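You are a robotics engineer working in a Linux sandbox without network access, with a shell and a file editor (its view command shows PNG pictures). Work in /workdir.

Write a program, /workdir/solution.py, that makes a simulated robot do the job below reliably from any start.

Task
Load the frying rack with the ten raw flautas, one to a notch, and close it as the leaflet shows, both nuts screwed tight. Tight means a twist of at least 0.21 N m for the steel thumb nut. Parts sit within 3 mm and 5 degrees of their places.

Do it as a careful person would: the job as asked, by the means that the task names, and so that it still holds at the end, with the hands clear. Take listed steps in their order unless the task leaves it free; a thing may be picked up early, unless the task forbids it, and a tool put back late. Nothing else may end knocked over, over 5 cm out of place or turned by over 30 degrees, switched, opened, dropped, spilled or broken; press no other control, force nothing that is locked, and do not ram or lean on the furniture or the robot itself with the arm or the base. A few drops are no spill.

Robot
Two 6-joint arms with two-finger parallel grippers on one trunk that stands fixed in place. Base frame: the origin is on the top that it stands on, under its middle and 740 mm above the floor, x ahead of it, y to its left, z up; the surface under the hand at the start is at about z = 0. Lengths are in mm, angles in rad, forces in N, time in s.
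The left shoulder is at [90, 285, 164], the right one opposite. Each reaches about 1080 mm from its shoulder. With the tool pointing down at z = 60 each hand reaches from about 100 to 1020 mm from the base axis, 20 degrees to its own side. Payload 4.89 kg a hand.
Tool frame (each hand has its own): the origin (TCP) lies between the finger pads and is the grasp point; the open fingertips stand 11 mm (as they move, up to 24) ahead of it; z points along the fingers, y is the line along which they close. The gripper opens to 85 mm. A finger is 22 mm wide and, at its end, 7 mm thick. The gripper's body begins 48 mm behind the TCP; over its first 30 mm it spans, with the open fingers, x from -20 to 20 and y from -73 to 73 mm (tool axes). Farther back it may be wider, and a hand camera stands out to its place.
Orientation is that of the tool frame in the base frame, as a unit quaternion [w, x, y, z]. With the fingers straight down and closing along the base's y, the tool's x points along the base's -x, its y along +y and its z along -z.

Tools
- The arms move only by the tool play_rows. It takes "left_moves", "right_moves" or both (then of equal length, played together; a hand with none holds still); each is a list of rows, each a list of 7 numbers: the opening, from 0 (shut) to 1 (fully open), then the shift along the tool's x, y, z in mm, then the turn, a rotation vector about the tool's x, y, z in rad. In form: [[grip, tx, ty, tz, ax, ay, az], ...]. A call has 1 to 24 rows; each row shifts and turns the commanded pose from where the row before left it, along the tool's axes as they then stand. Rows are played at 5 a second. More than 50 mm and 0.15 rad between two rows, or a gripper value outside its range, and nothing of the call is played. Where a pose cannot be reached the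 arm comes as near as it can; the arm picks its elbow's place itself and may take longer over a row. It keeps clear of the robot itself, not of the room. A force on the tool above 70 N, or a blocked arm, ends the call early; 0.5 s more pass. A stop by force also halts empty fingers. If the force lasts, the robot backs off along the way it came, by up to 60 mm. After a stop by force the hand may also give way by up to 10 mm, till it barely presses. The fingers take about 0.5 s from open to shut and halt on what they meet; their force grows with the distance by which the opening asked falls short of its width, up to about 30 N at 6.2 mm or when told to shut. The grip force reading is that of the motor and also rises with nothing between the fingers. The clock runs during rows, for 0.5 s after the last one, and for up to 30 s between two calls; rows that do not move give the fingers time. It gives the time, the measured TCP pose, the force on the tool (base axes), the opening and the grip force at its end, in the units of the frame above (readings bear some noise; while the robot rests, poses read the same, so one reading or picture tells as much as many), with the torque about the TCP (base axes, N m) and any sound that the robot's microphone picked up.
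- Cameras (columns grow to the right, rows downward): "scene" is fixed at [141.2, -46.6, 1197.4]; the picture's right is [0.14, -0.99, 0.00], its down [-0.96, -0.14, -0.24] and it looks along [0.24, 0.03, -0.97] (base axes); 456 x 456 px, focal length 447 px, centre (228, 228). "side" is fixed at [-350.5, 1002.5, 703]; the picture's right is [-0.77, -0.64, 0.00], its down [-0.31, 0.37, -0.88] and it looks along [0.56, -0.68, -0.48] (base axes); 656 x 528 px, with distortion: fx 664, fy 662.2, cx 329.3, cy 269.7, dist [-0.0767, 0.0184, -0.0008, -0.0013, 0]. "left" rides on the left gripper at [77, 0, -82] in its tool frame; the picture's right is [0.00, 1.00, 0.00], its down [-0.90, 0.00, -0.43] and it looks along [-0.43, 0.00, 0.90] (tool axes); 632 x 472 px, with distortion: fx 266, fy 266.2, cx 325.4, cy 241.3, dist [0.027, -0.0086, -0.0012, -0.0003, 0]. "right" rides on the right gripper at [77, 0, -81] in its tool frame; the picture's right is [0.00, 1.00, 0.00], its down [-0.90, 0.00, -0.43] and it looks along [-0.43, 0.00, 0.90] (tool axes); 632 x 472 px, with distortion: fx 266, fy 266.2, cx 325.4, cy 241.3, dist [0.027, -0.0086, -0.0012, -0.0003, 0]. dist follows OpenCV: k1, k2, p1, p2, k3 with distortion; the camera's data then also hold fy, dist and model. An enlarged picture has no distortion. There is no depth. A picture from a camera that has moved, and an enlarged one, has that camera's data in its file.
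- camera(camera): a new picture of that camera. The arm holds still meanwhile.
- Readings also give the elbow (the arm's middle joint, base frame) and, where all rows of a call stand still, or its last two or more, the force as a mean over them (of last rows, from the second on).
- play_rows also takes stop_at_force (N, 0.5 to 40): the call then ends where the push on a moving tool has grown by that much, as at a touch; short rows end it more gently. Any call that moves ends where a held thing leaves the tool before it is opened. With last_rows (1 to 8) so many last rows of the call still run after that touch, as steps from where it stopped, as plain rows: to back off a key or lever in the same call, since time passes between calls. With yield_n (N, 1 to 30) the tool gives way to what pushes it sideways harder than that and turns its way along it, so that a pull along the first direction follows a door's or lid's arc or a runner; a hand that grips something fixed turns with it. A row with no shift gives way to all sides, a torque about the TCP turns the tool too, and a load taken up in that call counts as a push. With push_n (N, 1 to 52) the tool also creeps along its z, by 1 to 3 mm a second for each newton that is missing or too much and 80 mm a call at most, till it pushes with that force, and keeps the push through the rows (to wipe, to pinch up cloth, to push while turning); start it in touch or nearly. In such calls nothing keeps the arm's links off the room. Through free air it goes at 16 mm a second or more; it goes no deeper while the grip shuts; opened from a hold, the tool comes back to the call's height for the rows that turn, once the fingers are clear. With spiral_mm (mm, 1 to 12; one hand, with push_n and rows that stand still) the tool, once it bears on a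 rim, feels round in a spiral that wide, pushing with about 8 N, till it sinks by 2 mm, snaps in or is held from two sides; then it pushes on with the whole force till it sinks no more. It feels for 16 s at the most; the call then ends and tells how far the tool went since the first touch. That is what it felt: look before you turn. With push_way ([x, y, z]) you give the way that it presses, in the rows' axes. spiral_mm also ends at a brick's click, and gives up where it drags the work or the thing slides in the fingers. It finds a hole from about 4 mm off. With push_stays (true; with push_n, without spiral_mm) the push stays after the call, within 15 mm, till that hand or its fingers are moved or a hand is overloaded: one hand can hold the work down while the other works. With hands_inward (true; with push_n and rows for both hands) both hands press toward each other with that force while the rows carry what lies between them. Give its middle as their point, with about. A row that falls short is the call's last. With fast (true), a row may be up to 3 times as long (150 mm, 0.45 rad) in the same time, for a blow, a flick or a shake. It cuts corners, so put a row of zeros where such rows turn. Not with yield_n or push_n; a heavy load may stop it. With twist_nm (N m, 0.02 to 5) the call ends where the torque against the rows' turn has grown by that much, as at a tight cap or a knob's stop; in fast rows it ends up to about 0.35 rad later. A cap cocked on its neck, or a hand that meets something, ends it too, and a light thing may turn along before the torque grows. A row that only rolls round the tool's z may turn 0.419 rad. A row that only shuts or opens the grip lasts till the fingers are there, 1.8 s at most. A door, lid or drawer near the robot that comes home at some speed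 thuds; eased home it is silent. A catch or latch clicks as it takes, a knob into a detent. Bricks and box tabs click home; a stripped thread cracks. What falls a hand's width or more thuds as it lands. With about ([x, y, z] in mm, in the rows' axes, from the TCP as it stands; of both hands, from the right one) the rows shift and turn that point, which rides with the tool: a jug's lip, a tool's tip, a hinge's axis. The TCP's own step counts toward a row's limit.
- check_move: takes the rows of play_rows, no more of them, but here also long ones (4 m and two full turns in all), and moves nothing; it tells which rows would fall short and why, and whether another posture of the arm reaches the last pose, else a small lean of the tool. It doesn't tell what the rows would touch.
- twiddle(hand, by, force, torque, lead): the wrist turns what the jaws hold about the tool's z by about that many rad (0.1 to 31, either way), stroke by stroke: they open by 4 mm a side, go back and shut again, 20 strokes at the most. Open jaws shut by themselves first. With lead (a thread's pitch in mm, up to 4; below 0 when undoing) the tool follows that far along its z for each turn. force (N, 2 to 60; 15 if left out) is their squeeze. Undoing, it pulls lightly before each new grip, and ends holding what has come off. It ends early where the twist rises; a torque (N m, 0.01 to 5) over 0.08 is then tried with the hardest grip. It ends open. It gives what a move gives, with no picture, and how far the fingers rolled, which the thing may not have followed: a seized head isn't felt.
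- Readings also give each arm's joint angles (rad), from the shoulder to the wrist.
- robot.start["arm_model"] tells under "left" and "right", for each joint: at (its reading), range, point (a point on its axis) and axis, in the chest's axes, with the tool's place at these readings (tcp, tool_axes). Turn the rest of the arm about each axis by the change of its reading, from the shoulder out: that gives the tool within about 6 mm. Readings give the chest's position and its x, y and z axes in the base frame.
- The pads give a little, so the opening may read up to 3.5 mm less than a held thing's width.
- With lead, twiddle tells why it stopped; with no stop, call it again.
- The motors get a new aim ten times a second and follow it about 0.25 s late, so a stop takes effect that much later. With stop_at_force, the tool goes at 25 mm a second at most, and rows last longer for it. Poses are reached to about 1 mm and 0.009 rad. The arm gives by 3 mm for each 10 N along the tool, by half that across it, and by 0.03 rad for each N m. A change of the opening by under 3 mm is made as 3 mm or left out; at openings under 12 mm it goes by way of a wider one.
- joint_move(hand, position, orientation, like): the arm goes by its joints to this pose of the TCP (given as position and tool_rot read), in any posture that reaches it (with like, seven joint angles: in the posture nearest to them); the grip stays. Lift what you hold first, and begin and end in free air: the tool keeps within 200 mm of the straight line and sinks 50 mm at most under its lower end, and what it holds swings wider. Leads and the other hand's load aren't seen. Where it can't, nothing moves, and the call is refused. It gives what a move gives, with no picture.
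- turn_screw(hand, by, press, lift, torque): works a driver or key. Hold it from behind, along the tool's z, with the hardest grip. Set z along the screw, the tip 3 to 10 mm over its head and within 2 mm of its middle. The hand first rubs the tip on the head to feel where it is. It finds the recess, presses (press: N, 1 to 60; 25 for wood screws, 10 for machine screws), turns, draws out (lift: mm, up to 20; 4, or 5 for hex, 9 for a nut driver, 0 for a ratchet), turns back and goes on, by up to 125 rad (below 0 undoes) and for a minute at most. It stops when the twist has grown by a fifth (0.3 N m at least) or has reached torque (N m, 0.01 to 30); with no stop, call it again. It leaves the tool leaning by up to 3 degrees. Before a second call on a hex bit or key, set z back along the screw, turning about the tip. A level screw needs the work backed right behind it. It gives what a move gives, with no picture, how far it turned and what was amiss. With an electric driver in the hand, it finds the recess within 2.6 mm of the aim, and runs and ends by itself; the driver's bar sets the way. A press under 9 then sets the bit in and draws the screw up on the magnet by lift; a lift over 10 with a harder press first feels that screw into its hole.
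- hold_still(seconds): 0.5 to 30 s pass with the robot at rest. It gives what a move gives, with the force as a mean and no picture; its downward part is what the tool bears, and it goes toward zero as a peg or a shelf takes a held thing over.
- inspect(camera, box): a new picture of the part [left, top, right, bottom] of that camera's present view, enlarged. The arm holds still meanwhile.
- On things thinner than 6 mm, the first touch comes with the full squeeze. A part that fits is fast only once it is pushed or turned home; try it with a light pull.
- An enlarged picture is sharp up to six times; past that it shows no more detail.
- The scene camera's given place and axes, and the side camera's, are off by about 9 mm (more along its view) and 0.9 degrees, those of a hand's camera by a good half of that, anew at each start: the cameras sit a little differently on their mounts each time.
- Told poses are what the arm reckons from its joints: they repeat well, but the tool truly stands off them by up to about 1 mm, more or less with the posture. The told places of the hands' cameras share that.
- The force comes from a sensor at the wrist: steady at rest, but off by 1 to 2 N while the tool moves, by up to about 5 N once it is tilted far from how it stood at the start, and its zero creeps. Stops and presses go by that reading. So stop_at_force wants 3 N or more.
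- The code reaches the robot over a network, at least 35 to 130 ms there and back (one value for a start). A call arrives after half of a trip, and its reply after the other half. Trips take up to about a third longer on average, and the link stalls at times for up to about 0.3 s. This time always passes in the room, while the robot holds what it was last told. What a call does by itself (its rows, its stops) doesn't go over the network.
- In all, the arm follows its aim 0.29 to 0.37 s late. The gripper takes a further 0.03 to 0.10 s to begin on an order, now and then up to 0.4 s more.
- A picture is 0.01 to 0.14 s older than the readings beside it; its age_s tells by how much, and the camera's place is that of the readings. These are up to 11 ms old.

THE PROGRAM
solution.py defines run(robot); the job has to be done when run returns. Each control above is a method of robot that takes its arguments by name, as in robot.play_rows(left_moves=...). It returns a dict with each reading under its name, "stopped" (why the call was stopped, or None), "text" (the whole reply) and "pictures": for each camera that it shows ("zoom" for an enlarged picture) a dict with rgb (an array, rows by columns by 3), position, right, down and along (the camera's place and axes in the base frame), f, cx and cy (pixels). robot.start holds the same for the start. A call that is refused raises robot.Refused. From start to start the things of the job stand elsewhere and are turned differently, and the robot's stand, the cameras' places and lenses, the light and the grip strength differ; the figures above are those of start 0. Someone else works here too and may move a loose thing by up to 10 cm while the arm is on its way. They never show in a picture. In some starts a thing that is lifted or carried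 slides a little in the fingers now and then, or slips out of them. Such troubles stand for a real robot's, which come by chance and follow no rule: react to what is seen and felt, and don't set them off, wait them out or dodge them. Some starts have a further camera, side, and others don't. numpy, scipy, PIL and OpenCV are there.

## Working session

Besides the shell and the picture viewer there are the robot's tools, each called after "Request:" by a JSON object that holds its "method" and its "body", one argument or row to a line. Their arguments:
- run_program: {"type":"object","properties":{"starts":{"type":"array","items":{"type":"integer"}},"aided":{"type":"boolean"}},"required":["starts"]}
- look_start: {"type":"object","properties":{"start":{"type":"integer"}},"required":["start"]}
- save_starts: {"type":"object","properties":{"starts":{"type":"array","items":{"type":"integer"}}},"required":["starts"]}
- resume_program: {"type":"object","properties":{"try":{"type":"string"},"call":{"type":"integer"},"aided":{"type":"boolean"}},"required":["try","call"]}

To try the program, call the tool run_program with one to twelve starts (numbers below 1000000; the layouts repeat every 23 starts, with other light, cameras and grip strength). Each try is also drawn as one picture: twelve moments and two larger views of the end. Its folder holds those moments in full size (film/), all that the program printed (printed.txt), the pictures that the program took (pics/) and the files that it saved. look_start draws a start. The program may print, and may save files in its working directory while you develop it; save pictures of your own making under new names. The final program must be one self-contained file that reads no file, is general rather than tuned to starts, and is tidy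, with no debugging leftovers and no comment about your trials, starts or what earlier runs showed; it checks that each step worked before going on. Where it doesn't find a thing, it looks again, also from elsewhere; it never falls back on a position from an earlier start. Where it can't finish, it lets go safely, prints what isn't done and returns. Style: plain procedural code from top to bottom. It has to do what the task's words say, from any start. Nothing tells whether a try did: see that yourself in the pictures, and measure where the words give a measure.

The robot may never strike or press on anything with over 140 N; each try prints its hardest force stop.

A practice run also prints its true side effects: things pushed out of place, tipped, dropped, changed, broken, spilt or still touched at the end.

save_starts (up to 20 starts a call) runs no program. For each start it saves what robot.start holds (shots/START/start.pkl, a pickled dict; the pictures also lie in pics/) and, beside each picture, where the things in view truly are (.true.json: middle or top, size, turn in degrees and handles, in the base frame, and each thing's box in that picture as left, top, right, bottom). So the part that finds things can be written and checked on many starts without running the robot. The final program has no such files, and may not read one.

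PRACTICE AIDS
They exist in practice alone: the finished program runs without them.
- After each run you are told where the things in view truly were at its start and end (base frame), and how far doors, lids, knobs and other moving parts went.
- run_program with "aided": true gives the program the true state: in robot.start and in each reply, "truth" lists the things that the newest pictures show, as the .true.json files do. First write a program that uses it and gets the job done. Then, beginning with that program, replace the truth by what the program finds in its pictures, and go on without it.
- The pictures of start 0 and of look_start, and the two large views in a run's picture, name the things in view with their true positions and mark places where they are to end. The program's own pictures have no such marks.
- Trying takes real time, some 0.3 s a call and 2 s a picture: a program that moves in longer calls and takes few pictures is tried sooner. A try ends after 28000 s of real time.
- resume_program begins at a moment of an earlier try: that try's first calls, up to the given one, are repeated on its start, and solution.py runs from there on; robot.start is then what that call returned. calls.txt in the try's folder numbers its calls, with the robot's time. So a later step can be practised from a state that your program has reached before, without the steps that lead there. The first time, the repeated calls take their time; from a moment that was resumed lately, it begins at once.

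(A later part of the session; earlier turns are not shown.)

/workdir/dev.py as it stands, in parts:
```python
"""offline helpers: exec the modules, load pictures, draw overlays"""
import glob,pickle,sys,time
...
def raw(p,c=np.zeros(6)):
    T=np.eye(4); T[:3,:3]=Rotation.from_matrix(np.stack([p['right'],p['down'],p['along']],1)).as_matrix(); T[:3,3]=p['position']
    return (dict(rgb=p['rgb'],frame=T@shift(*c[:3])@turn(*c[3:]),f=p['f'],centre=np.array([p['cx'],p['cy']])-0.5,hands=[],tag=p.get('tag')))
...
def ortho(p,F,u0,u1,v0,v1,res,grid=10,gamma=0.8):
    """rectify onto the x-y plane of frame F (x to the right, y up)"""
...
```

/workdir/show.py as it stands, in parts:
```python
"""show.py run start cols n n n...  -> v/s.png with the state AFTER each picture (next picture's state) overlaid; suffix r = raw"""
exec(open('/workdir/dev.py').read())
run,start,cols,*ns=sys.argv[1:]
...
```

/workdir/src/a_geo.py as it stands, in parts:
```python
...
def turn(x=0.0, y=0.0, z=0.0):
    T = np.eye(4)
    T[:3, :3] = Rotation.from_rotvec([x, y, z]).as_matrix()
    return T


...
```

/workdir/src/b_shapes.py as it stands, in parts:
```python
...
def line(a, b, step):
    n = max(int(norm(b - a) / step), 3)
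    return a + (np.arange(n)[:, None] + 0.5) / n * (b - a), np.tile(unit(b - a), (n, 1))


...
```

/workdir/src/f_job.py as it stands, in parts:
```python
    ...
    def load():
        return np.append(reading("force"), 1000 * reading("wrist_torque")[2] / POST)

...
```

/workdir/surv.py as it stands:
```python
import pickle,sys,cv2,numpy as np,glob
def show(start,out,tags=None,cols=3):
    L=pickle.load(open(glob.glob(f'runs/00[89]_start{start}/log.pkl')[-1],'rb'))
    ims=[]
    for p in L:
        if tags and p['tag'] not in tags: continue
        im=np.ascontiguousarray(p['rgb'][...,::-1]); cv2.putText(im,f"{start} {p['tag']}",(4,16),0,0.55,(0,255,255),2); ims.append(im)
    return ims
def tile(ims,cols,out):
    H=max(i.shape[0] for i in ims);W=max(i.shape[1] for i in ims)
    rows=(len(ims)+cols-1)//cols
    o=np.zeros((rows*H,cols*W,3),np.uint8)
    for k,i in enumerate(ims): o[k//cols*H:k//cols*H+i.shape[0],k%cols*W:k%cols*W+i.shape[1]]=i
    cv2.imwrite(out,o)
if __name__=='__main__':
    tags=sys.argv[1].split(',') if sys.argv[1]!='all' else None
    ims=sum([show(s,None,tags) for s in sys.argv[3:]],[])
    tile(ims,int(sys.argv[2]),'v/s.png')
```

View /workdir/v/s.png

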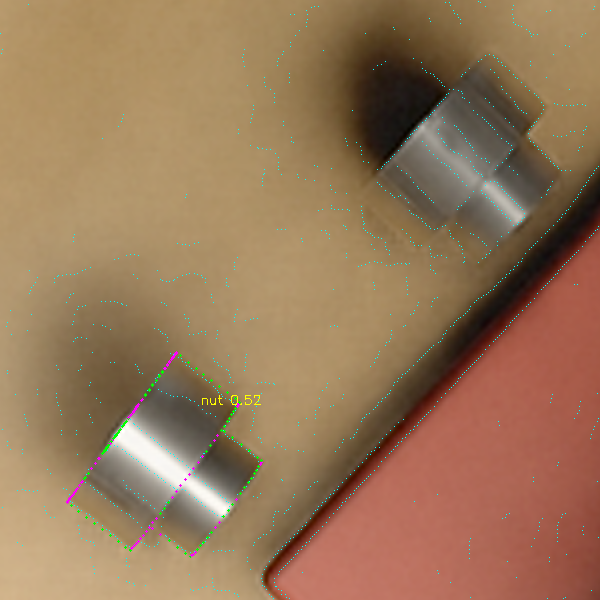

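```bash
cd /workdir && cat > /tmp/t3.py <<'EOF'
exec(open('/workdir/dev.py').read())
ims=[]
for s in range(0,23,2):
    st=pickle.load(open(f'shots/{s}/start.pkl','rb')); p=raw(st['pictures']['scene'])
    im=ortho(p,turn(z=-np.pi/2),-640,640,-60,760,3.2,grid=2000)
    for x,c in ((515,(0,0,255)),(560,(0,255,0)),(60,(255,0,0))): cv2.line(im,(0,int((760-x)/3.2)),(400,int((760-x)/3.2)),c,1)
    cv2.putText(im,str(s),(5,40),0,0.7,(0,255,255),2); ims.append(im)
cv2.imwrite('v/s.png',np.vstack([np.hstack(ims[i:i+4]) for i in range(0,12,4)]))
EOF
python3 /tmp/t3.py
```

```text
(no output)
```

View /workdir/v/s.png

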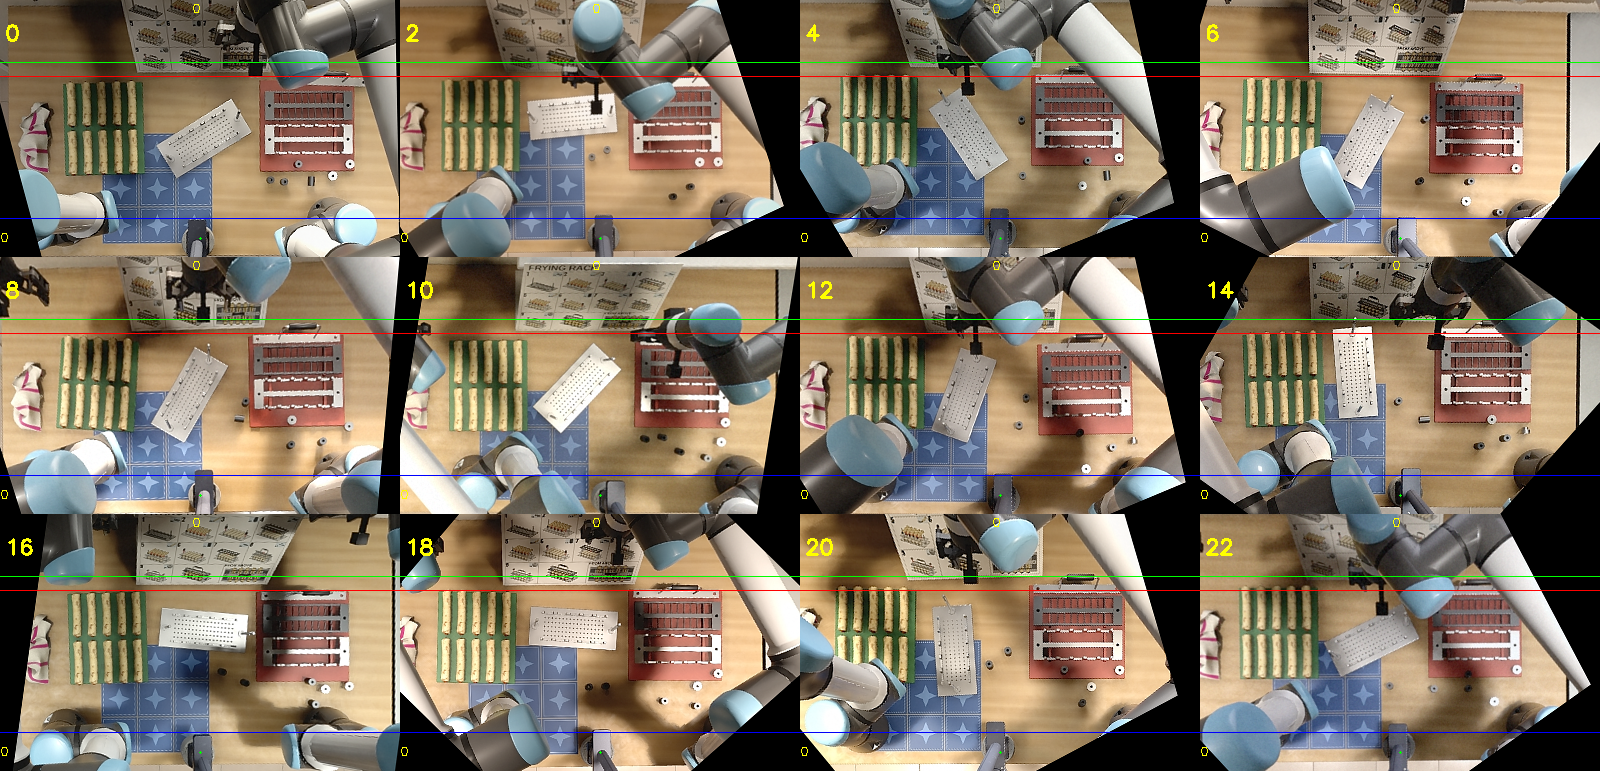

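```bash
cd /workdir && ls && wc -l src/*.py && cat build.py && cat hooks.py && cat res.py
```

```text
bird.py
build.py
cal1.py
dev.py
ed.py
hooks.py
lg.sh
meas.py
mont.py
ortho.py
pics
res.py
runs
shots
show.py
solution.py
src
src_old1
src_old2
start0
surv.py
truth.py
v
xlib.py
   90 src/a_geo.py
  147 src/b_shapes.py
  246 src/c_arms.py
  263 src/d_vision.py
  269 src/e_find.py
  538 src/f_job.py
 1553 total
"""build.py [main]  -> solution.py; with a main file also the dev hooks"""
import glob,sys
parts=[open(f).read().strip('\n') for f in sorted(glob.glob('/workdir/src/[a-y]_*.py'))]
for extra in sys.argv[1:]: parts.append(open(extra).read().strip('\n'))
open('/workdir/solution.py','w').write('\n\n\n'.join(parts)+'\n')
print(sum(p.count('\n')+3 for p in parts),'lines')
# ======== development hooks (not part of the final program)
import base64, pickle, time, traceback, zlib
np.set_printoptions(precision=2, suppress=True, linewidth=200)
DEV = dict(calls=0, pics=[], states={}, depth=0, log=open("log.txt", "w"), t0=time.time())
def say(*a):
    print("[%d t=%.0f w=%.0f]" % (DEV["calls"], S.get("reading", {}).get("t", 0), time.time() - DEV["t0"]), "  " * DEV["depth"], *a, file=DEV["log"], flush=True)
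def brief(v):
    if isinstance(v, dict) and "kind" in v:
        F = v["frame"]
        return "%s%s yaw%.1f z%s L%.2f" % (v["kind"], F[:3, 3].round(1), np.degrees(heading(F)), F[:3, 2].round(3), v.get("likeness", 0))
    if isinstance(v, dict) and "rgb" in v: return "pic%s" % v.get("n")
    if isinstance(v, np.ndarray) and v.shape == (4, 4):
        lean, yaw = lean_and_yaw(v)
        return "T%s yaw%.2f lean%s" % (v[:3, 3].round(1), yaw, lean[:2].round(3)) if v[2, 2] < 0 else "F%s" % v[:3, 3].round(1)
    if isinstance(v, (list, tuple)): return "[" + ", ".join(brief(x) for x in v[:3]) + ("..%d" % len(v) if len(v) > 3 else "") + "]"
    if callable(v): return "fn"
    if isinstance(v, (float, np.floating)): return "%.2f" % v
    return str(v)[:60]
def logged(name, after=None, enter=True):
    inner = globals()[name]
    def wrapper(*a, **k):
        if enter: say(name, *map(brief, a))
        DEV["depth"] += 1
        try:
            r = inner(*a, **k)
        except Exception as e:
            DEV["depth"] -= 1; say(name, "raised", type(e).__name__, e); raise
        DEV["depth"] -= 1
        if after: say(name, "->", after(r, *a))
        return r
    globals()[name] = wrapper
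def snapshot():
    return pickle.loads(pickle.dumps({k: v for k, v in S.items() if k not in ("robot", "reading", "lens")}))
_call, _shoot, _fill, _run, _fit, _likeness = call, shoot, work_on, run, fit, likeness
DEV["fits"] = []
def fit(*a, **k):
    r = _fit(*a, **k); DEV["fits"] = DEV["fits"][-3:] + [r]; return r
def likeness(picture, part, *a):
    r = _likeness(picture, part, *a)
    if "play" in part: DEV["L"] = r
    return r
def call(name, **k):
    DEV["calls"] += 1
    r = _call(name, **k)
    if name in ("twiddle",) or "spiral_mm" in k or "push_n" in k: say(name, {a: b for a, b in k.items() if "moves" not in a and a != "hand"}, {a: b for a, b in r.items() if not a.startswith(("left_", "right_", "chest")) and a not in ("text", "t", "pictures")}, tool()[:3, 3], reading("force"), reading("wrist_torque"), reading("width"))
    elif r.get("stopped"): "changed by as much" in r["stopped"] or say("STOP", r["stopped"][:200], tool()[:3, 3], reading("force"))
    for key in r:
        if "fall short" in key and DEV.get("verbose"): say(r[key][-170:])
        if "sound" in key or "hear" in key: say("SOUND", key, r[key])
    return r
def shoot(*a):
    p = _shoot(*a); p["n"] = len(DEV["pics"])
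    DEV["pics"].append(dict({k: p[k] for k in ("tool", "frame", "f", "centre", "hands", "n")}, png=cv2.imencode(".png", p["rgb"])[1], state=snapshot(), call=DEV["calls"], width=float(reading("width"))))
    return p
def work_on(kind, seat, *a):
    DEV["states"][DEV["calls"]] = snapshot(); say("==== FILL", kind, seat[:3, 3])
    _fill(kind, seat, *a)
state = lambda r, *a: "%s at %s F%s M%s w%.1f g%.1f" % (r, tool()[:3, 3].round(1), reading("force"), reading("wrist_torque"), reading("width"), reading("grip_force"))
logged("find_rack", lambda r: brief(S["rack"]))
logged("calibrate", lambda r: "%s %s %s" % (S["mount"][S["hand"]][:3, 3], 1000 * rotvec(S["mount"][S["hand"]]), brief(S["rack"])))
logged("look_at", lambda r, *a: "%s %s" % (brief(r), a[0]), False)
logged("candidates", lambda r, p, k, s, l: "%s %s: %s" % (k, l, " ".join("%s%.2f" % (place_of(q).round(), q["likeness"]) for q in sorted(r, key=lambda q: -q["likeness"])[:12])), False)
logged("choose_grip", lambda r, *a: S["hand"] + " " + brief(r), False)
_note = note
def note(part, *a):
    n = len(S["parts"]); k = len(DEV["pics"]); _note(part, *a)
    if len(DEV["pics"]) > k: say("note", brief(part), "->", len(S["parts"]) > n, [brief(f) for f in DEV["fits"][-2:]])
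logged("refit", lambda r, part, pics, s: "%s %s %s" % (r, brief(pics), brief(part)), False)
logged("follow_rack", lambda r, p, *s: "%s %s L%.2f" % (brief(p), brief(S["rack"])[:-19], DEV["L"]), False)
logged("look_in_hand", lambda r, p: "%s %s %s rot%s kept %.2f slid %.2f %s" % (r, brief(p), S["held"]["in hand"][:3, 3], (1000 * S["held"]["in hand"][:3, 2]).round(), DEV["fits"][-2]["likeness"], DEV["fits"][-1]["likeness"], (inverse(tool()) @ DEV["fits"][-1]["frame"])[:3, 3]), False)
logged("choose_seat", lambda r, *a: brief(r), False)
logged("feel", lambda r, *a: "%s err%s" % (state(r), tool()[:3, 3] - a[0][:3, 3]), False)
logged("set_opening", lambda r, *a: "%s %s" % (a[0], state(r)), False)
logged("sits", lambda r, p, s: "%s %s L%.2f %s" % (r, p["kind"], s["likeness"], (inverse(p["frame"]) @ s["frame"])[:3, 3]), False)
logged("screw_on", lambda r, n: "rise %.1f stopped %s tight %s L%.2f" % (n["rise"], n["stopped"], n.get("tight"), DEV["fits"][-1]["likeness"]), False)
logged("slide_down", lambda r, seat, *a: "height %.1f" % height_over(seat), False)
logged("travel", lambda r, g: brief(g), False)
for _n in ("drag", "set_down", "back_off", "forget", "put_in"): logged(_n)
def run(robot):
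    try:
        main(robot) if "main" in globals() else _run(robot)
    except Exception:
        say(traceback.format_exc()); print(traceback.format_exc()[-600:])
    for part in S["parts"]: say("END", brief(part), "seated" if "seat" in part else "")
    DEV["states"][DEV["calls"]] = snapshot()
    pickle.dump((DEV["pics"], DEV["states"]), open("log.pkl", "wb"))
def resume(robot, packed):
    S.update(pickle.loads(zlib.decompress(base64.b64decode(packed))), robot=robot, reading=robot.start)
    S["lens"] = {h: dict(rgb=np.zeros((472, 632, 3)), f=266.0, cx=325.4, cy=241.3) for h in SIDE}
"""res.py run start call [main.py]: builds solution.py that resumes with the state saved at that call"""
import sys,pickle,glob,base64,zlib,subprocess
run,start,call=sys.argv[1:4]
d=glob.glob(f'/workdir/runs/{int(run):03d}_start{start}')[0]
pics,states=pickle.load(open(d+'/log.pkl','rb'))
if call=='?': print({k:sum('seat' in p for p in v['parts']) for k,v in states.items()}); sys.exit()
st=states[int(call)]; st.setdefault('aim',{}); st.setdefault('to confirm',[]); st.setdefault('rack is','known'); [p.setdefault('placings',1) for p in st['parts'] if 'seat' in p]; st.setdefault('floor',dict(left=0.2,right=0.9))
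packed=base64.b64encode(zlib.compress(pickle.dumps(st))).decode()
body=open(sys.argv[4]).read() if len(sys.argv)>4 else '''def go():
    global survey
    survey = lambda: None
    load_and_close(); stand_clear()
'''
open('/tmp/resume.py','w').write(body+f'\ndef main(robot):\n    resume(robot, "{packed}")\n    DEV["calls"] = {call}\n    go()\n')
subprocess.run(['python3','/workdir/build.py','hooks.py','/tmp/resume.py'],cwd='/workdir')
```

```bash
cd /workdir && cat src/a_geo.py src/b_shapes.py src/c_arms.py
```

```text
"""Loads the frying rack with ten flautas and closes it in the leaflet's order.

Lengths are in mm and angles in rad. A frame is a 4 x 4 matrix, in the base frame unless its name says otherwise.
"""
import functools
import itertools

import cv2
import numpy as np
from scipy import ndimage
from scipy.optimize import least_squares
from scipy.spatial import cKDTree
from scipy.spatial.transform import Rotation

S = {}  # all that is known about the robot and the things on the table


class GiveUp(Exception):
    """The job can't go on; the message tells why."""


class Setback(Exception):
    """A step went wrong in a way that a new attempt may mend."""


# ---------------------------------------------------------------- frames

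def shift(x=0.0, y=0.0, z=0.0):
    T = np.eye(4)
    T[:3, 3] = x, y, z
    return T


def turn(x=0.0, y=0.0, z=0.0):
    T = np.eye(4)
    T[:3, :3] = Rotation.from_rotvec([x, y, z]).as_matrix()
    return T


def inverse(T):
    return np.linalg.inv(T)


def apply(T, points):
    return np.asarray(points, float) @ T[:3, :3].T + T[:3, 3]


def rotvec(T):
    return Rotation.from_matrix(T[:3, :3]).as_rotvec()


def heading(T):
    return np.arctan2(T[1, 0], T[0, 0])


def wrap(angle, period=2 * np.pi):
    return (angle + period / 2) % period - period / 2


def norm(v):
    return np.linalg.norm(v, axis=-1)


def unit(v):
    return v / np.maximum(norm(v), 1e-9)[..., None]


def place_of(part):
    return part["frame"][:3, 3]


def flat(x, y, z, yaw=0.0):
    return shift(x, y, z) @ turn(z=yaw)


DOWN = turn(y=np.pi)


def pointing(position, yaw, pitch=0.0):
    """A tool frame with the fingers down. At yaw 0 the camera is on the robot's side; pitch raises the camera."""
    return flat(*position, yaw) @ DOWN @ turn(y=pitch)


def lean_and_yaw(T):
    """Splits a tool's orientation into a yaw and the lean (a rotation vector) that follows it."""
    axis = np.cross([0, 0, -1.0], T[:3, 2])
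    lean = unit(axis) * np.arctan2(norm(axis), -T[2, 2])
    return lean, heading(turn(*-lean) @ T @ DOWN)


# ---------------------------------------------------------------- shapes
# A shape is a list of solids. A part is a dict with its kind (the name of its shape) and its frame.

def box(x0, x1, y0, y1, z0, z1, seen=True):
    """A block; seen tells whether its edges are looked for in pictures."""
    low, high = np.array([x0, y0, z0], float), np.array([x1, y1, z1], float)
    return dict(frame=shift(*(low + high) / 2), half=abs(high - low) / 2, round=False, seen=seen, holes=[])


def rod(frame, radius, z0, z1, bore=0.0, seen=True):
    """A round bar along the z of a frame, with the radius of its bore."""
    return dict(frame=frame @ shift(z=(z0 + z1) / 2), half=np.array([radius, radius, abs(z1 - z0) / 2]),
                round=True, seen=seen, holes=[(0, 0, bore)] if bore else [])


def drilled(solid, holes):
    x0, y0 = solid["frame"][:2, 3]
    return dict(solid, holes=[(x - x0, y - y0, radius) for x, y, radius in holes])


def teeth(z0, z1, seen):
    """The teeth between the notches: blocks with narrower tops, of which only the upper faces are looked for."""
    spans = [(x - 7.5, x + 7.5, 3) for x in (-60.75, -20.25, 20.25, 60.75)] + [(-106, -93.75, 2), (93.75, 106, 2)]
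    blocks = [box(x0, x1, y - 3, y + 3, z0, z1 - 4.5, seen=False) for x0, x1, _ in spans for y in (-RAIL, RAIL)]
    return blocks + [dict(box(x0 + cut, x1 - cut, y - 3, y + 3, z1 - 4.5, z1, seen and cut == 3), sides=False)
                     for x0, x1, cut in spans for y in (-RAIL, RAIL)]


def plate_frame():
    ends = [drilled(box(s * 108, s * 136, -45, 45, 0, 8), [(s * POST, 0, 5)]) for s in (-1, 1)]
    return ends + [box(-110, 110, y - w, y + w, 0, 8) for y, w in ((-RAIL, 3), (0, 7), (RAIL, 3))]


POST, POST_TOP, RAIL = 122.0, 117.0, 42.0
NOTCHES = (-81.0, -40.5, 0.0, 40.5, 81.0)
DOTS = np.array([(11.5 * i, 14.0 * j, 8.0) for i in range(-8, 9) for j in range(-2, 3)])
ALONG_X, ALONG_Y = turn(y=np.pi / 2), turn(x=np.pi / 2)
SHAPES = {
    "base": [drilled(box(-138, 138, -60, 60, 0, 8), [(x, y, 2.25) for x, y, _ in DOTS])]
    + [box(-101, 101, y - 3, y + 3, 8, 13, seen=False) for y in (-RAIL, RAIL)] + teeth(13, 27, False)
    + [rod(shift(x), 11, 8, 13.5) for x in (-POST, POST)]
    + [dict(rod(shift(x), 3.9, 13.5, POST_TOP - 2), ends=False) for x in (-POST, POST)]
    + [dict(rod(shift(x), 3.05, POST_TOP - 0.5, POST_TOP), sides=False) for x in (-POST, POST)],
    "tier": plate_frame() + teeth(8, 21, True),
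    "grid": plate_frame() + [rod(shift(20.7 * i, 0, 4) @ ALONG_Y, 1.5, -40, 40) for i in range(-4, 5)],
    "handle": [drilled(box(-136, 136, -12.5, 12.5, 0, 5), [(-POST, 0, 5), (POST, 0, 5)]),
               rod(shift(z=76) @ ALONG_X, 9, -39.3, 39.3), rod(shift(z=76) @ ALONG_X, 3, -55, 55, seen=False)]
    + [rod(shift(x), 3, 5, 76, seen=False) for x in (-55, 55)],
    "tray": [box(-143.5, 143.5, -148.5, 148.5, 0, 8)]
    + [dict(box(-105, 105, y - 4, y + 4, 8, 20), sides=False) for y in (-84.5, 84.5)],
    "spacer": [rod(np.eye(4), 11, -15, 15, bore=4.5)],
    "nut": [rod(np.eye(4), 13.75, -6, 6, bore=4.3), rod(np.eye(4), 9, -14, -6, bore=4.3)],
    "flauta": [rod(ALONG_X, 12, -66, 66)],
}


def solids_of(parts):
    return [dict(solid, frame=part["frame"] @ solid["frame"])
            for part in parts for solid in part.get("shape", SHAPES[part["kind"]])]


def solids_but(*left_out):
    return solids_of(part for part in S["parts"] if not any(part is other for other in left_out))


def within(solid, points):
    """Points in the solid's own frame."""
    return (points - solid["frame"][:3, 3]) @ solid["frame"][:3, :3]


def distance(solid, points):
    """How far the points lie outside a solid; below 0 inside it."""
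    p = abs(within(solid, points))
    if solid["round"]:
        d = np.stack([np.hypot(p[..., 0], p[..., 1]), p[..., 2]], -1) - solid["half"][1:]
    else:
        d = p - solid["half"]
    return norm(np.maximum(d, 0)) + np.minimum(d.max(-1), 0)


def hidden(points, eye, solids, margin=-0.3):
    """Which points can't be seen from the eye; the solids count as grown by the margin."""
    out = np.zeros(len(points), bool)
    for solid in solids:
        start, half = within(solid, eye), solid["half"] + margin
        way = within(solid, points) - start + 1e-9
        a, b = (-half - start) / way, (half - start) / way
        enter, leave = np.minimum(a, b).max(1), np.maximum(a, b).min(1)
        if solid["round"]:
            square = (way[:, :2] ** 2).sum(1)
            nearest = -way[:, :2] @ start[:2] / square
            depth = np.sqrt(np.maximum(nearest ** 2 + (half[0] ** 2 - start[:2] @ start[:2]) / square, 0))
            enter, leave = np.maximum(enter, nearest - depth), np.minimum(leave, nearest + depth)
        out |= (enter < leave) & (enter < 1) & (leave > 0)
    return out


def line(a, b, step):
    n = max(int(norm(b - a) / step), 3)
    return a + (np.arange(n)[:, None] + 0.5) / n * (b - a), np.tile(unit(b - a), (n, 1))


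def circle(centre, radius, step):
    n = max(int(2 * np.pi * radius / step), 6)
    angle = np.arange(n) * 2 * np.pi / n
    cos, sin, zero = np.cos(angle), np.sin(angle), np.zeros(n)
    return centre + radius * np.stack([cos, sin, zero], 1), np.stack([-sin, cos, zero], 1)


def solid_edges(solid, eye, step):
    """The edges of one solid that face the eye, as pairs of points and their directions, in the solid's frame."""
    eye, half, edges = within(solid, eye), solid["half"], []
    for side in (-1, 1):
        face_shows = side * eye[2] > half[2]
        if face_shows:
            edges += [circle([x, y, side * half[2]], r, step / 2) for x, y, r in solid["holes"]]
        if solid["round"]:
            points, ways = circle([0, 0, side * half[2]], half[0], step * 0.7)
            shows = face_shows | (points[:, :2] @ eye[:2] > half[0] ** 2) & solid.get("sides", True)
            if solid.get("ends", True):
                edges.append((points[shows], ways[shows]))
            if solid.get("sides", True) and norm(eye[:2]) > half[0] + 0.12 * abs(eye[2]):
                angle = np.arctan2(eye[1], eye[0]) + side * np.arccos(half[0] / norm(eye[:2]))
                middle = half[0] * np.array([np.cos(angle), np.sin(angle), 0])
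                edges.append(line(middle - [0, 0, half[2]], middle + [0, 0, half[2]], step))
    if not solid["round"]:
        for axis, signs in itertools.product(range(3), itertools.product((-1, 1), repeat=2)):
            corner = np.insert(signs, axis, 0)
            if (corner * eye > half).any() and half[axis] > 5 if solid.get("sides", True) else corner[2] > 0:
                reach = np.eye(3)[axis] * half
                edges.append(line(corner * half - reach, corner * half + reach, step))
    return edges


def outline(part, eye, step, others=()):
    """Points on the edges of a part that show from the eye, and the edges' directions there."""
    solids, points, ways = solids_of([part]), [], []
    for solid in solids:
        if solid["seen"]:
            p, w = map(np.concatenate, zip(*solid_edges(solid, eye, step), np.zeros((2, 0, 3))))
            p = apply(solid["frame"], p)
            free = np.all([distance(other, p) > 0.3 for other in solids if other is not solid] + [p[:, 2] > -99], 0)
            points.append(p[free])
            ways.append(w[free] @ solid["frame"][:3, :3].T)
    points, ways = np.concatenate(points), np.concatenate(ways)
    shows = ~hidden(points, eye, solids + list(others))
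    return points[shows], ways[shows]
# ---------------------------------------------------------------- the arms
SIDE = {"right": 1.0, "left": -1.0}
FULL_OPENING = 85.0
WRIST_TO_TCP, WRIST_OUT, WRIST_SIDE = 242.0, 100.0, 133.5
CAMERA = shift(77, 0, -82) @ turn(y=-0.444) @ turn(z=np.pi / 2)  # as told, in the tool's frame
TABLE = box(-500, 1500, -1500, 1500, -100, 0)
BACK_WALL = dict(box(0, 400, -1500, 1500, -300, 900), frame=shift(515) @ turn(y=0.47) @ shift(200, 0, 300))
CAMERA_POLE = box(-200, 55, -110, 110, 0, 1200)
RACK_ROOM = box(60, 600, -350, 400, 0, POST_TOP)


def call(name, **arguments):
    try:
        reply = getattr(S["robot"], name)(**arguments)
    except S["robot"].Refused as refusal:
        raise Setback("%s was refused: %s" % (name, refusal))
    if "left_position" in reply:
        S["reading"] = reply
    if S["held"]:
        S["held"]["frame"] = tool() @ S["held"]["in hand"]
    return reply


def reading(name):
    """A reading of the hand that is at work."""
    return np.array(S["reading"][S["hand"] + "_" + name], float)


def tool():
    return shift(*reading("position")) @ turn(*Rotation.from_quat(np.roll(reading("tool_rot"), -1)).as_rotvec())


def shoulder():
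    return S["shoulders"][S["hand"]]


def posture(T):
    """The arm's swing and the wrist's roll at a tool frame, and the wrist's joints; None where it can't get there."""
    mirror = np.array([1, SIDE[S["hand"]], 1])
    along, across = T[:3, 2] * mirror, T[:3, 1] * mirror * mirror[1]
    wrist = (T[:3, 3] - shoulder()) * mirror - WRIST_TO_TCP * along
    if norm(wrist[:2]) < WRIST_SIDE + 25:
        return None
    swing = np.arctan2(wrist[1], wrist[0]) - np.arcsin(WRIST_SIDE / norm(wrist[:2]))
    side = np.array([-np.sin(swing), np.cos(swing), 0])
    axis = unit(np.cross(along, side))
    zero = unit(side - along * (side @ along))
    roll = np.arctan2(np.cross(zero, across) @ along, zero @ across)
    joints = np.array([wrist, wrist - WRIST_OUT * axis, wrist - WRIST_OUT * axis - WRIST_SIDE * side])
    if abs(roll) > 2.95 or not 145 < norm(joints[2]) < 800:
        return None
    return swing, roll, shoulder() + joints * mirror


def fingertip(width):
    return np.interp(width, [20, 26, 38, 60, 85], [24, 23.4, 22, 18.5, 11])


def fingers(width):
    """The gripper as far as its camera sees it, in the tool's frame."""
    tip, y = fingertip(width), width / 2
    steps = [(11, y, y + 7, tip - 7, tip), (11, y, y + 13.5, tip - 28, tip - 7), (11, y, y + 19, tip - 37, tip - 28),
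             (20, 7, y + 30, tip - 48, tip - 37), (20, 7, y / 2 + 46, -40, tip - 48), (20, 7, y / 4 + 62, -75, -40)]
    return [box(-x, x, s * y0, s * y1, z0, z1) for x, y0, y1, z0, z1 in steps for s in (-1, 1)]


def skin(solids, step):
    """Points all over the surface of solids."""
    points = []
    for solid in solids:
        half = solid["half"]
        p = np.stack(np.meshgrid(*[np.linspace(-h, h, int(2 * h / step) + 2) for h in half]), -1).reshape(-1, 3)
        p = p[(abs(p) > half - 0.01).any(1)]
        if solid["round"]:
            p[:, :2] = unit(p[:, :2]) * abs(p[:, :2]).max(1)[:, None]
        points.append(apply(solid["frame"], p))
    return np.concatenate(points)


@functools.lru_cache(None)
def hand_skin(width):
    palm = [box(-30, 30, -40, 40, -95, -48)]
    body = [rod(np.eye(4), 42, -200, -95), box(62, 102, -22, 22, -112, -77), box(30, 80, -16, 16, -126, -100)]
    return np.concatenate([skin(fingers(width)[:6], 4), skin(fingers(width)[6:] + palm, 6), skin(body, 11)])


@functools.lru_cache(None)
def kind_skin(kind):
    return skin(SHAPES[kind], 5 if kind in ("spacer", "nut", "flauta") else 9)


def part_skin(part):
    return apply(part["frame"], kind_skin(part["kind"]))


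def gap(points, solids, most=30.0):
    """The least distance between points and solids, up to most."""
    tree = cKDTree(points) if len(solids) > 12 else None
    for solid in solids:
        near = points
        if tree and norm(solid["half"]) < 200:
            near = points[tree.query_ball_point(solid["frame"][:3, 3], max(norm(solid["half"]) + most, 0))]
        if len(near):
            most = min(most, distance(solid, near).min())
    return most


def obstacles(*left_out):
    """The solids of all that the hand may hit, the table first."""
    feet = [rod(shift(x, y), 68, 0, 230) for x, y, _ in S["shoulders"].values()]
    return [TABLE, BACK_WALL, CAMERA_POLE] + feet + solids_but(S["held"], *left_out)


def clearance(T, width, solids, loaded=False):
    """How far the hand, its wrist and maybe its load keep from solids at a tool frame; below 0 if they hit or the
    arm can't get there."""
    arm, points = posture(T), hand_skin(round(width))
    if arm is None:
        return -99.0
    if loaded and S["held"]:
        points = np.concatenate([points, apply(S["held"]["in hand"], kind_skin(S["held"]["kind"]))])
    return min(gap(apply(T, points), solids), gap(arm[2], solids, 92.0) - 62)


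def path(start, end, step):
    """Tool frames along a straight way that bends round the arm's own foot and keeps the wrist from winding up."""
    (lean0, yaw0), (lean1, yaw1) = lean_and_yaw(start), lean_and_yaw(end)
    arms = posture(start), posture(end)
    about = SIDE[S["hand"]] * (arms[1][0] - arms[0][0] - arms[1][1] + arms[0][1]) if all(arms) else 0.0
    yaw1 = yaw0 + about + wrap(yaw1 - yaw0 - about)
    a, b = start[:3, 3] - shoulder(), end[:3, 3] - shoulder()

    def point(share):
        p = a + share * (b - a)
        return shoulder() + p * np.append([max(1.0, min(norm(a[:2]), norm(b[:2])) / norm(p[:2]))] * 2, 1)

    length = 20 * norm(np.diff([point(share) for share in np.linspace(0, 1, 21)], axis=0)).max()
    n = int(np.ceil(max(length, 320 * np.hypot(yaw1 - yaw0, norm(lean1 - lean0)) * (1 + norm(lean0) / 3)) / step - 0.01))
    return [shift(*point(share)) @ turn(*lean0 + share * (lean1 - lean0)) @ turn(z=yaw0 + share * (yaw1 - yaw0)) @ DOWN
            for share in np.arange(1, n + 1) / max(n, 1)]


def route(stations, step):
    stations = [aim()] + list(stations)
    return [frame for a, b in zip(stations, stations[1:]) for frame in path(a, b, step)]


def aim():
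    """The tool frame that the arm was last told to take; the one that it reads strays a little from it."""
    return S["aim"].setdefault(S["hand"], tool())


def reckon(share):
    """Brings the aim nearer to the reading by a share, or onto it where the two can't belong together."""
    error = inverse(aim()) @ tool()
    if norm(error[:3, 3]) > 2.2 or norm(rotvec(error)) > 0.02:
        share = 1.0
    S["aim"][S["hand"]] = aim() @ shift(*share * error[:3, 3]) @ turn(*share * rotvec(error))


def rows_for(frames):
    steps = [inverse(a) @ b for a, b in zip([aim()] + frames, frames)]
    grip = S["opening"][S["hand"]] / FULL_OPENING
    return [[grip, *map(float, step[:3, 3]), *map(float, rotvec(step))] for step in steps]


def play(frames, **options):
    """Moves the hand through frames, one to a row. Gives whether a force stopped it."""
    frames, stopped = frames + (frames[-1:] or [aim()]), False
    while frames and not stopped:
        batch, frames = frames[:24], frames[24:]
        way = unit(batch[-1][:3, 3] - aim()[:3, 3])
        reply = call("play_rows", **{S["hand"] + "_moves": rows_for(batch)}, **options)
        stopped, short = bool(reply["stopped"]), tool()[:3, 3] - batch[-1][:3, 3]
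        S["aim"][S["hand"]] = shift(*way * (way @ short)) @ batch[-1] if stopped else batch[-1]
        if stopped:
            reckon(0.0)
        elif norm(short) > 7 or any("out of reach" in key for key in reply):
            reckon(1.0)
            raise Setback("the arm can't get where it was sent")
    if S["held"] and not holds(S["held"]):
        raise Setback("the %s left the fingers" % S["held"]["kind"])
    return stopped


def move(*stations):
    """Moves the hand through free air, straight from station to station."""
    for _ in range(2):
        if play(route(stations, 30.0 if S["held"] else 44.0)):
            raise Setback("the hand was stopped on its way")
        reckon(0.4)
        if norm(tool()[:3, 3] - stations[-1][:3, 3]) < 3:
            return
        stations = stations[-1:]
    raise Setback("the hand didn't get where it was sent")


def raised(T, z):
    return shift(z=max(z - T[2, 3], 0)) @ T


def travel(goal):
    """Moves the hand to a tool frame by the lowest way that is clear, wherever the rack may have got to."""
    start, solids, ways = aim(), obstacles() + [RACK_ROOM], []
    for z in np.arange(min(start[2, 3], goal[2, 3], 400), 450, 20):
        over, least = [raised(start, z), raised(goal, z)], 30.0
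        for T in over + path(*over, 35.0):
            least = min(least, clearance(T, S["opening"][S["hand"]], solids, loaded=True))
            if least < 0:
                break
        ways.append((least + z / 1000, over))
        if least > 15:
            break
    move(*max(ways, key=lambda way: way[0])[1], goal)


def reachable(*stations):
    """Whether the arm, with the fingers as they now stand, gets through these tool frames clear of the robot itself."""
    frames = route([raised(tool(), 230), raised(stations[0], 230), *stations], 120.0)
    frames = frames[::-(len(frames) // 25 + 1)][::-1]
    return not frames or not any("fall short" in key for key in call("check_move", **{S["hand"] + "_moves": rows_for(frames)}))


def feel(goal, force, step=5.0):
    """Moves the hand to a tool frame close by, in short steps. Gives whether it met something with that force."""
    return play(route([goal], step), stop_at_force=force)


def set_opening(width):
    S["opening"][S["hand"]] = float(width)
    call("play_rows", **{S["hand"] + "_moves": [[width / FULL_OPENING, 0, 0, 0, 0, 0, 0]] * 2})


def park(wide=False):
    """Takes the hand aside; wide swings the whole arm out of the other one's way."""
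    side = SIDE[S["hand"]]
    goal = pointing([190, -820 * side, 350], -1.3 * side) if wide else pointing([430, -480 * side, 330], 0)
    if norm(tool()[:3, 3] - goal[:3, 3]) > 10:
        travel(goal)


def use(hand, wide=False):
    """Puts a hand to work, with the other one out of its way."""
    S["hand"] = "left" if hand == "right" else "right"
    park(wide)
    S["hand"] = hand
```

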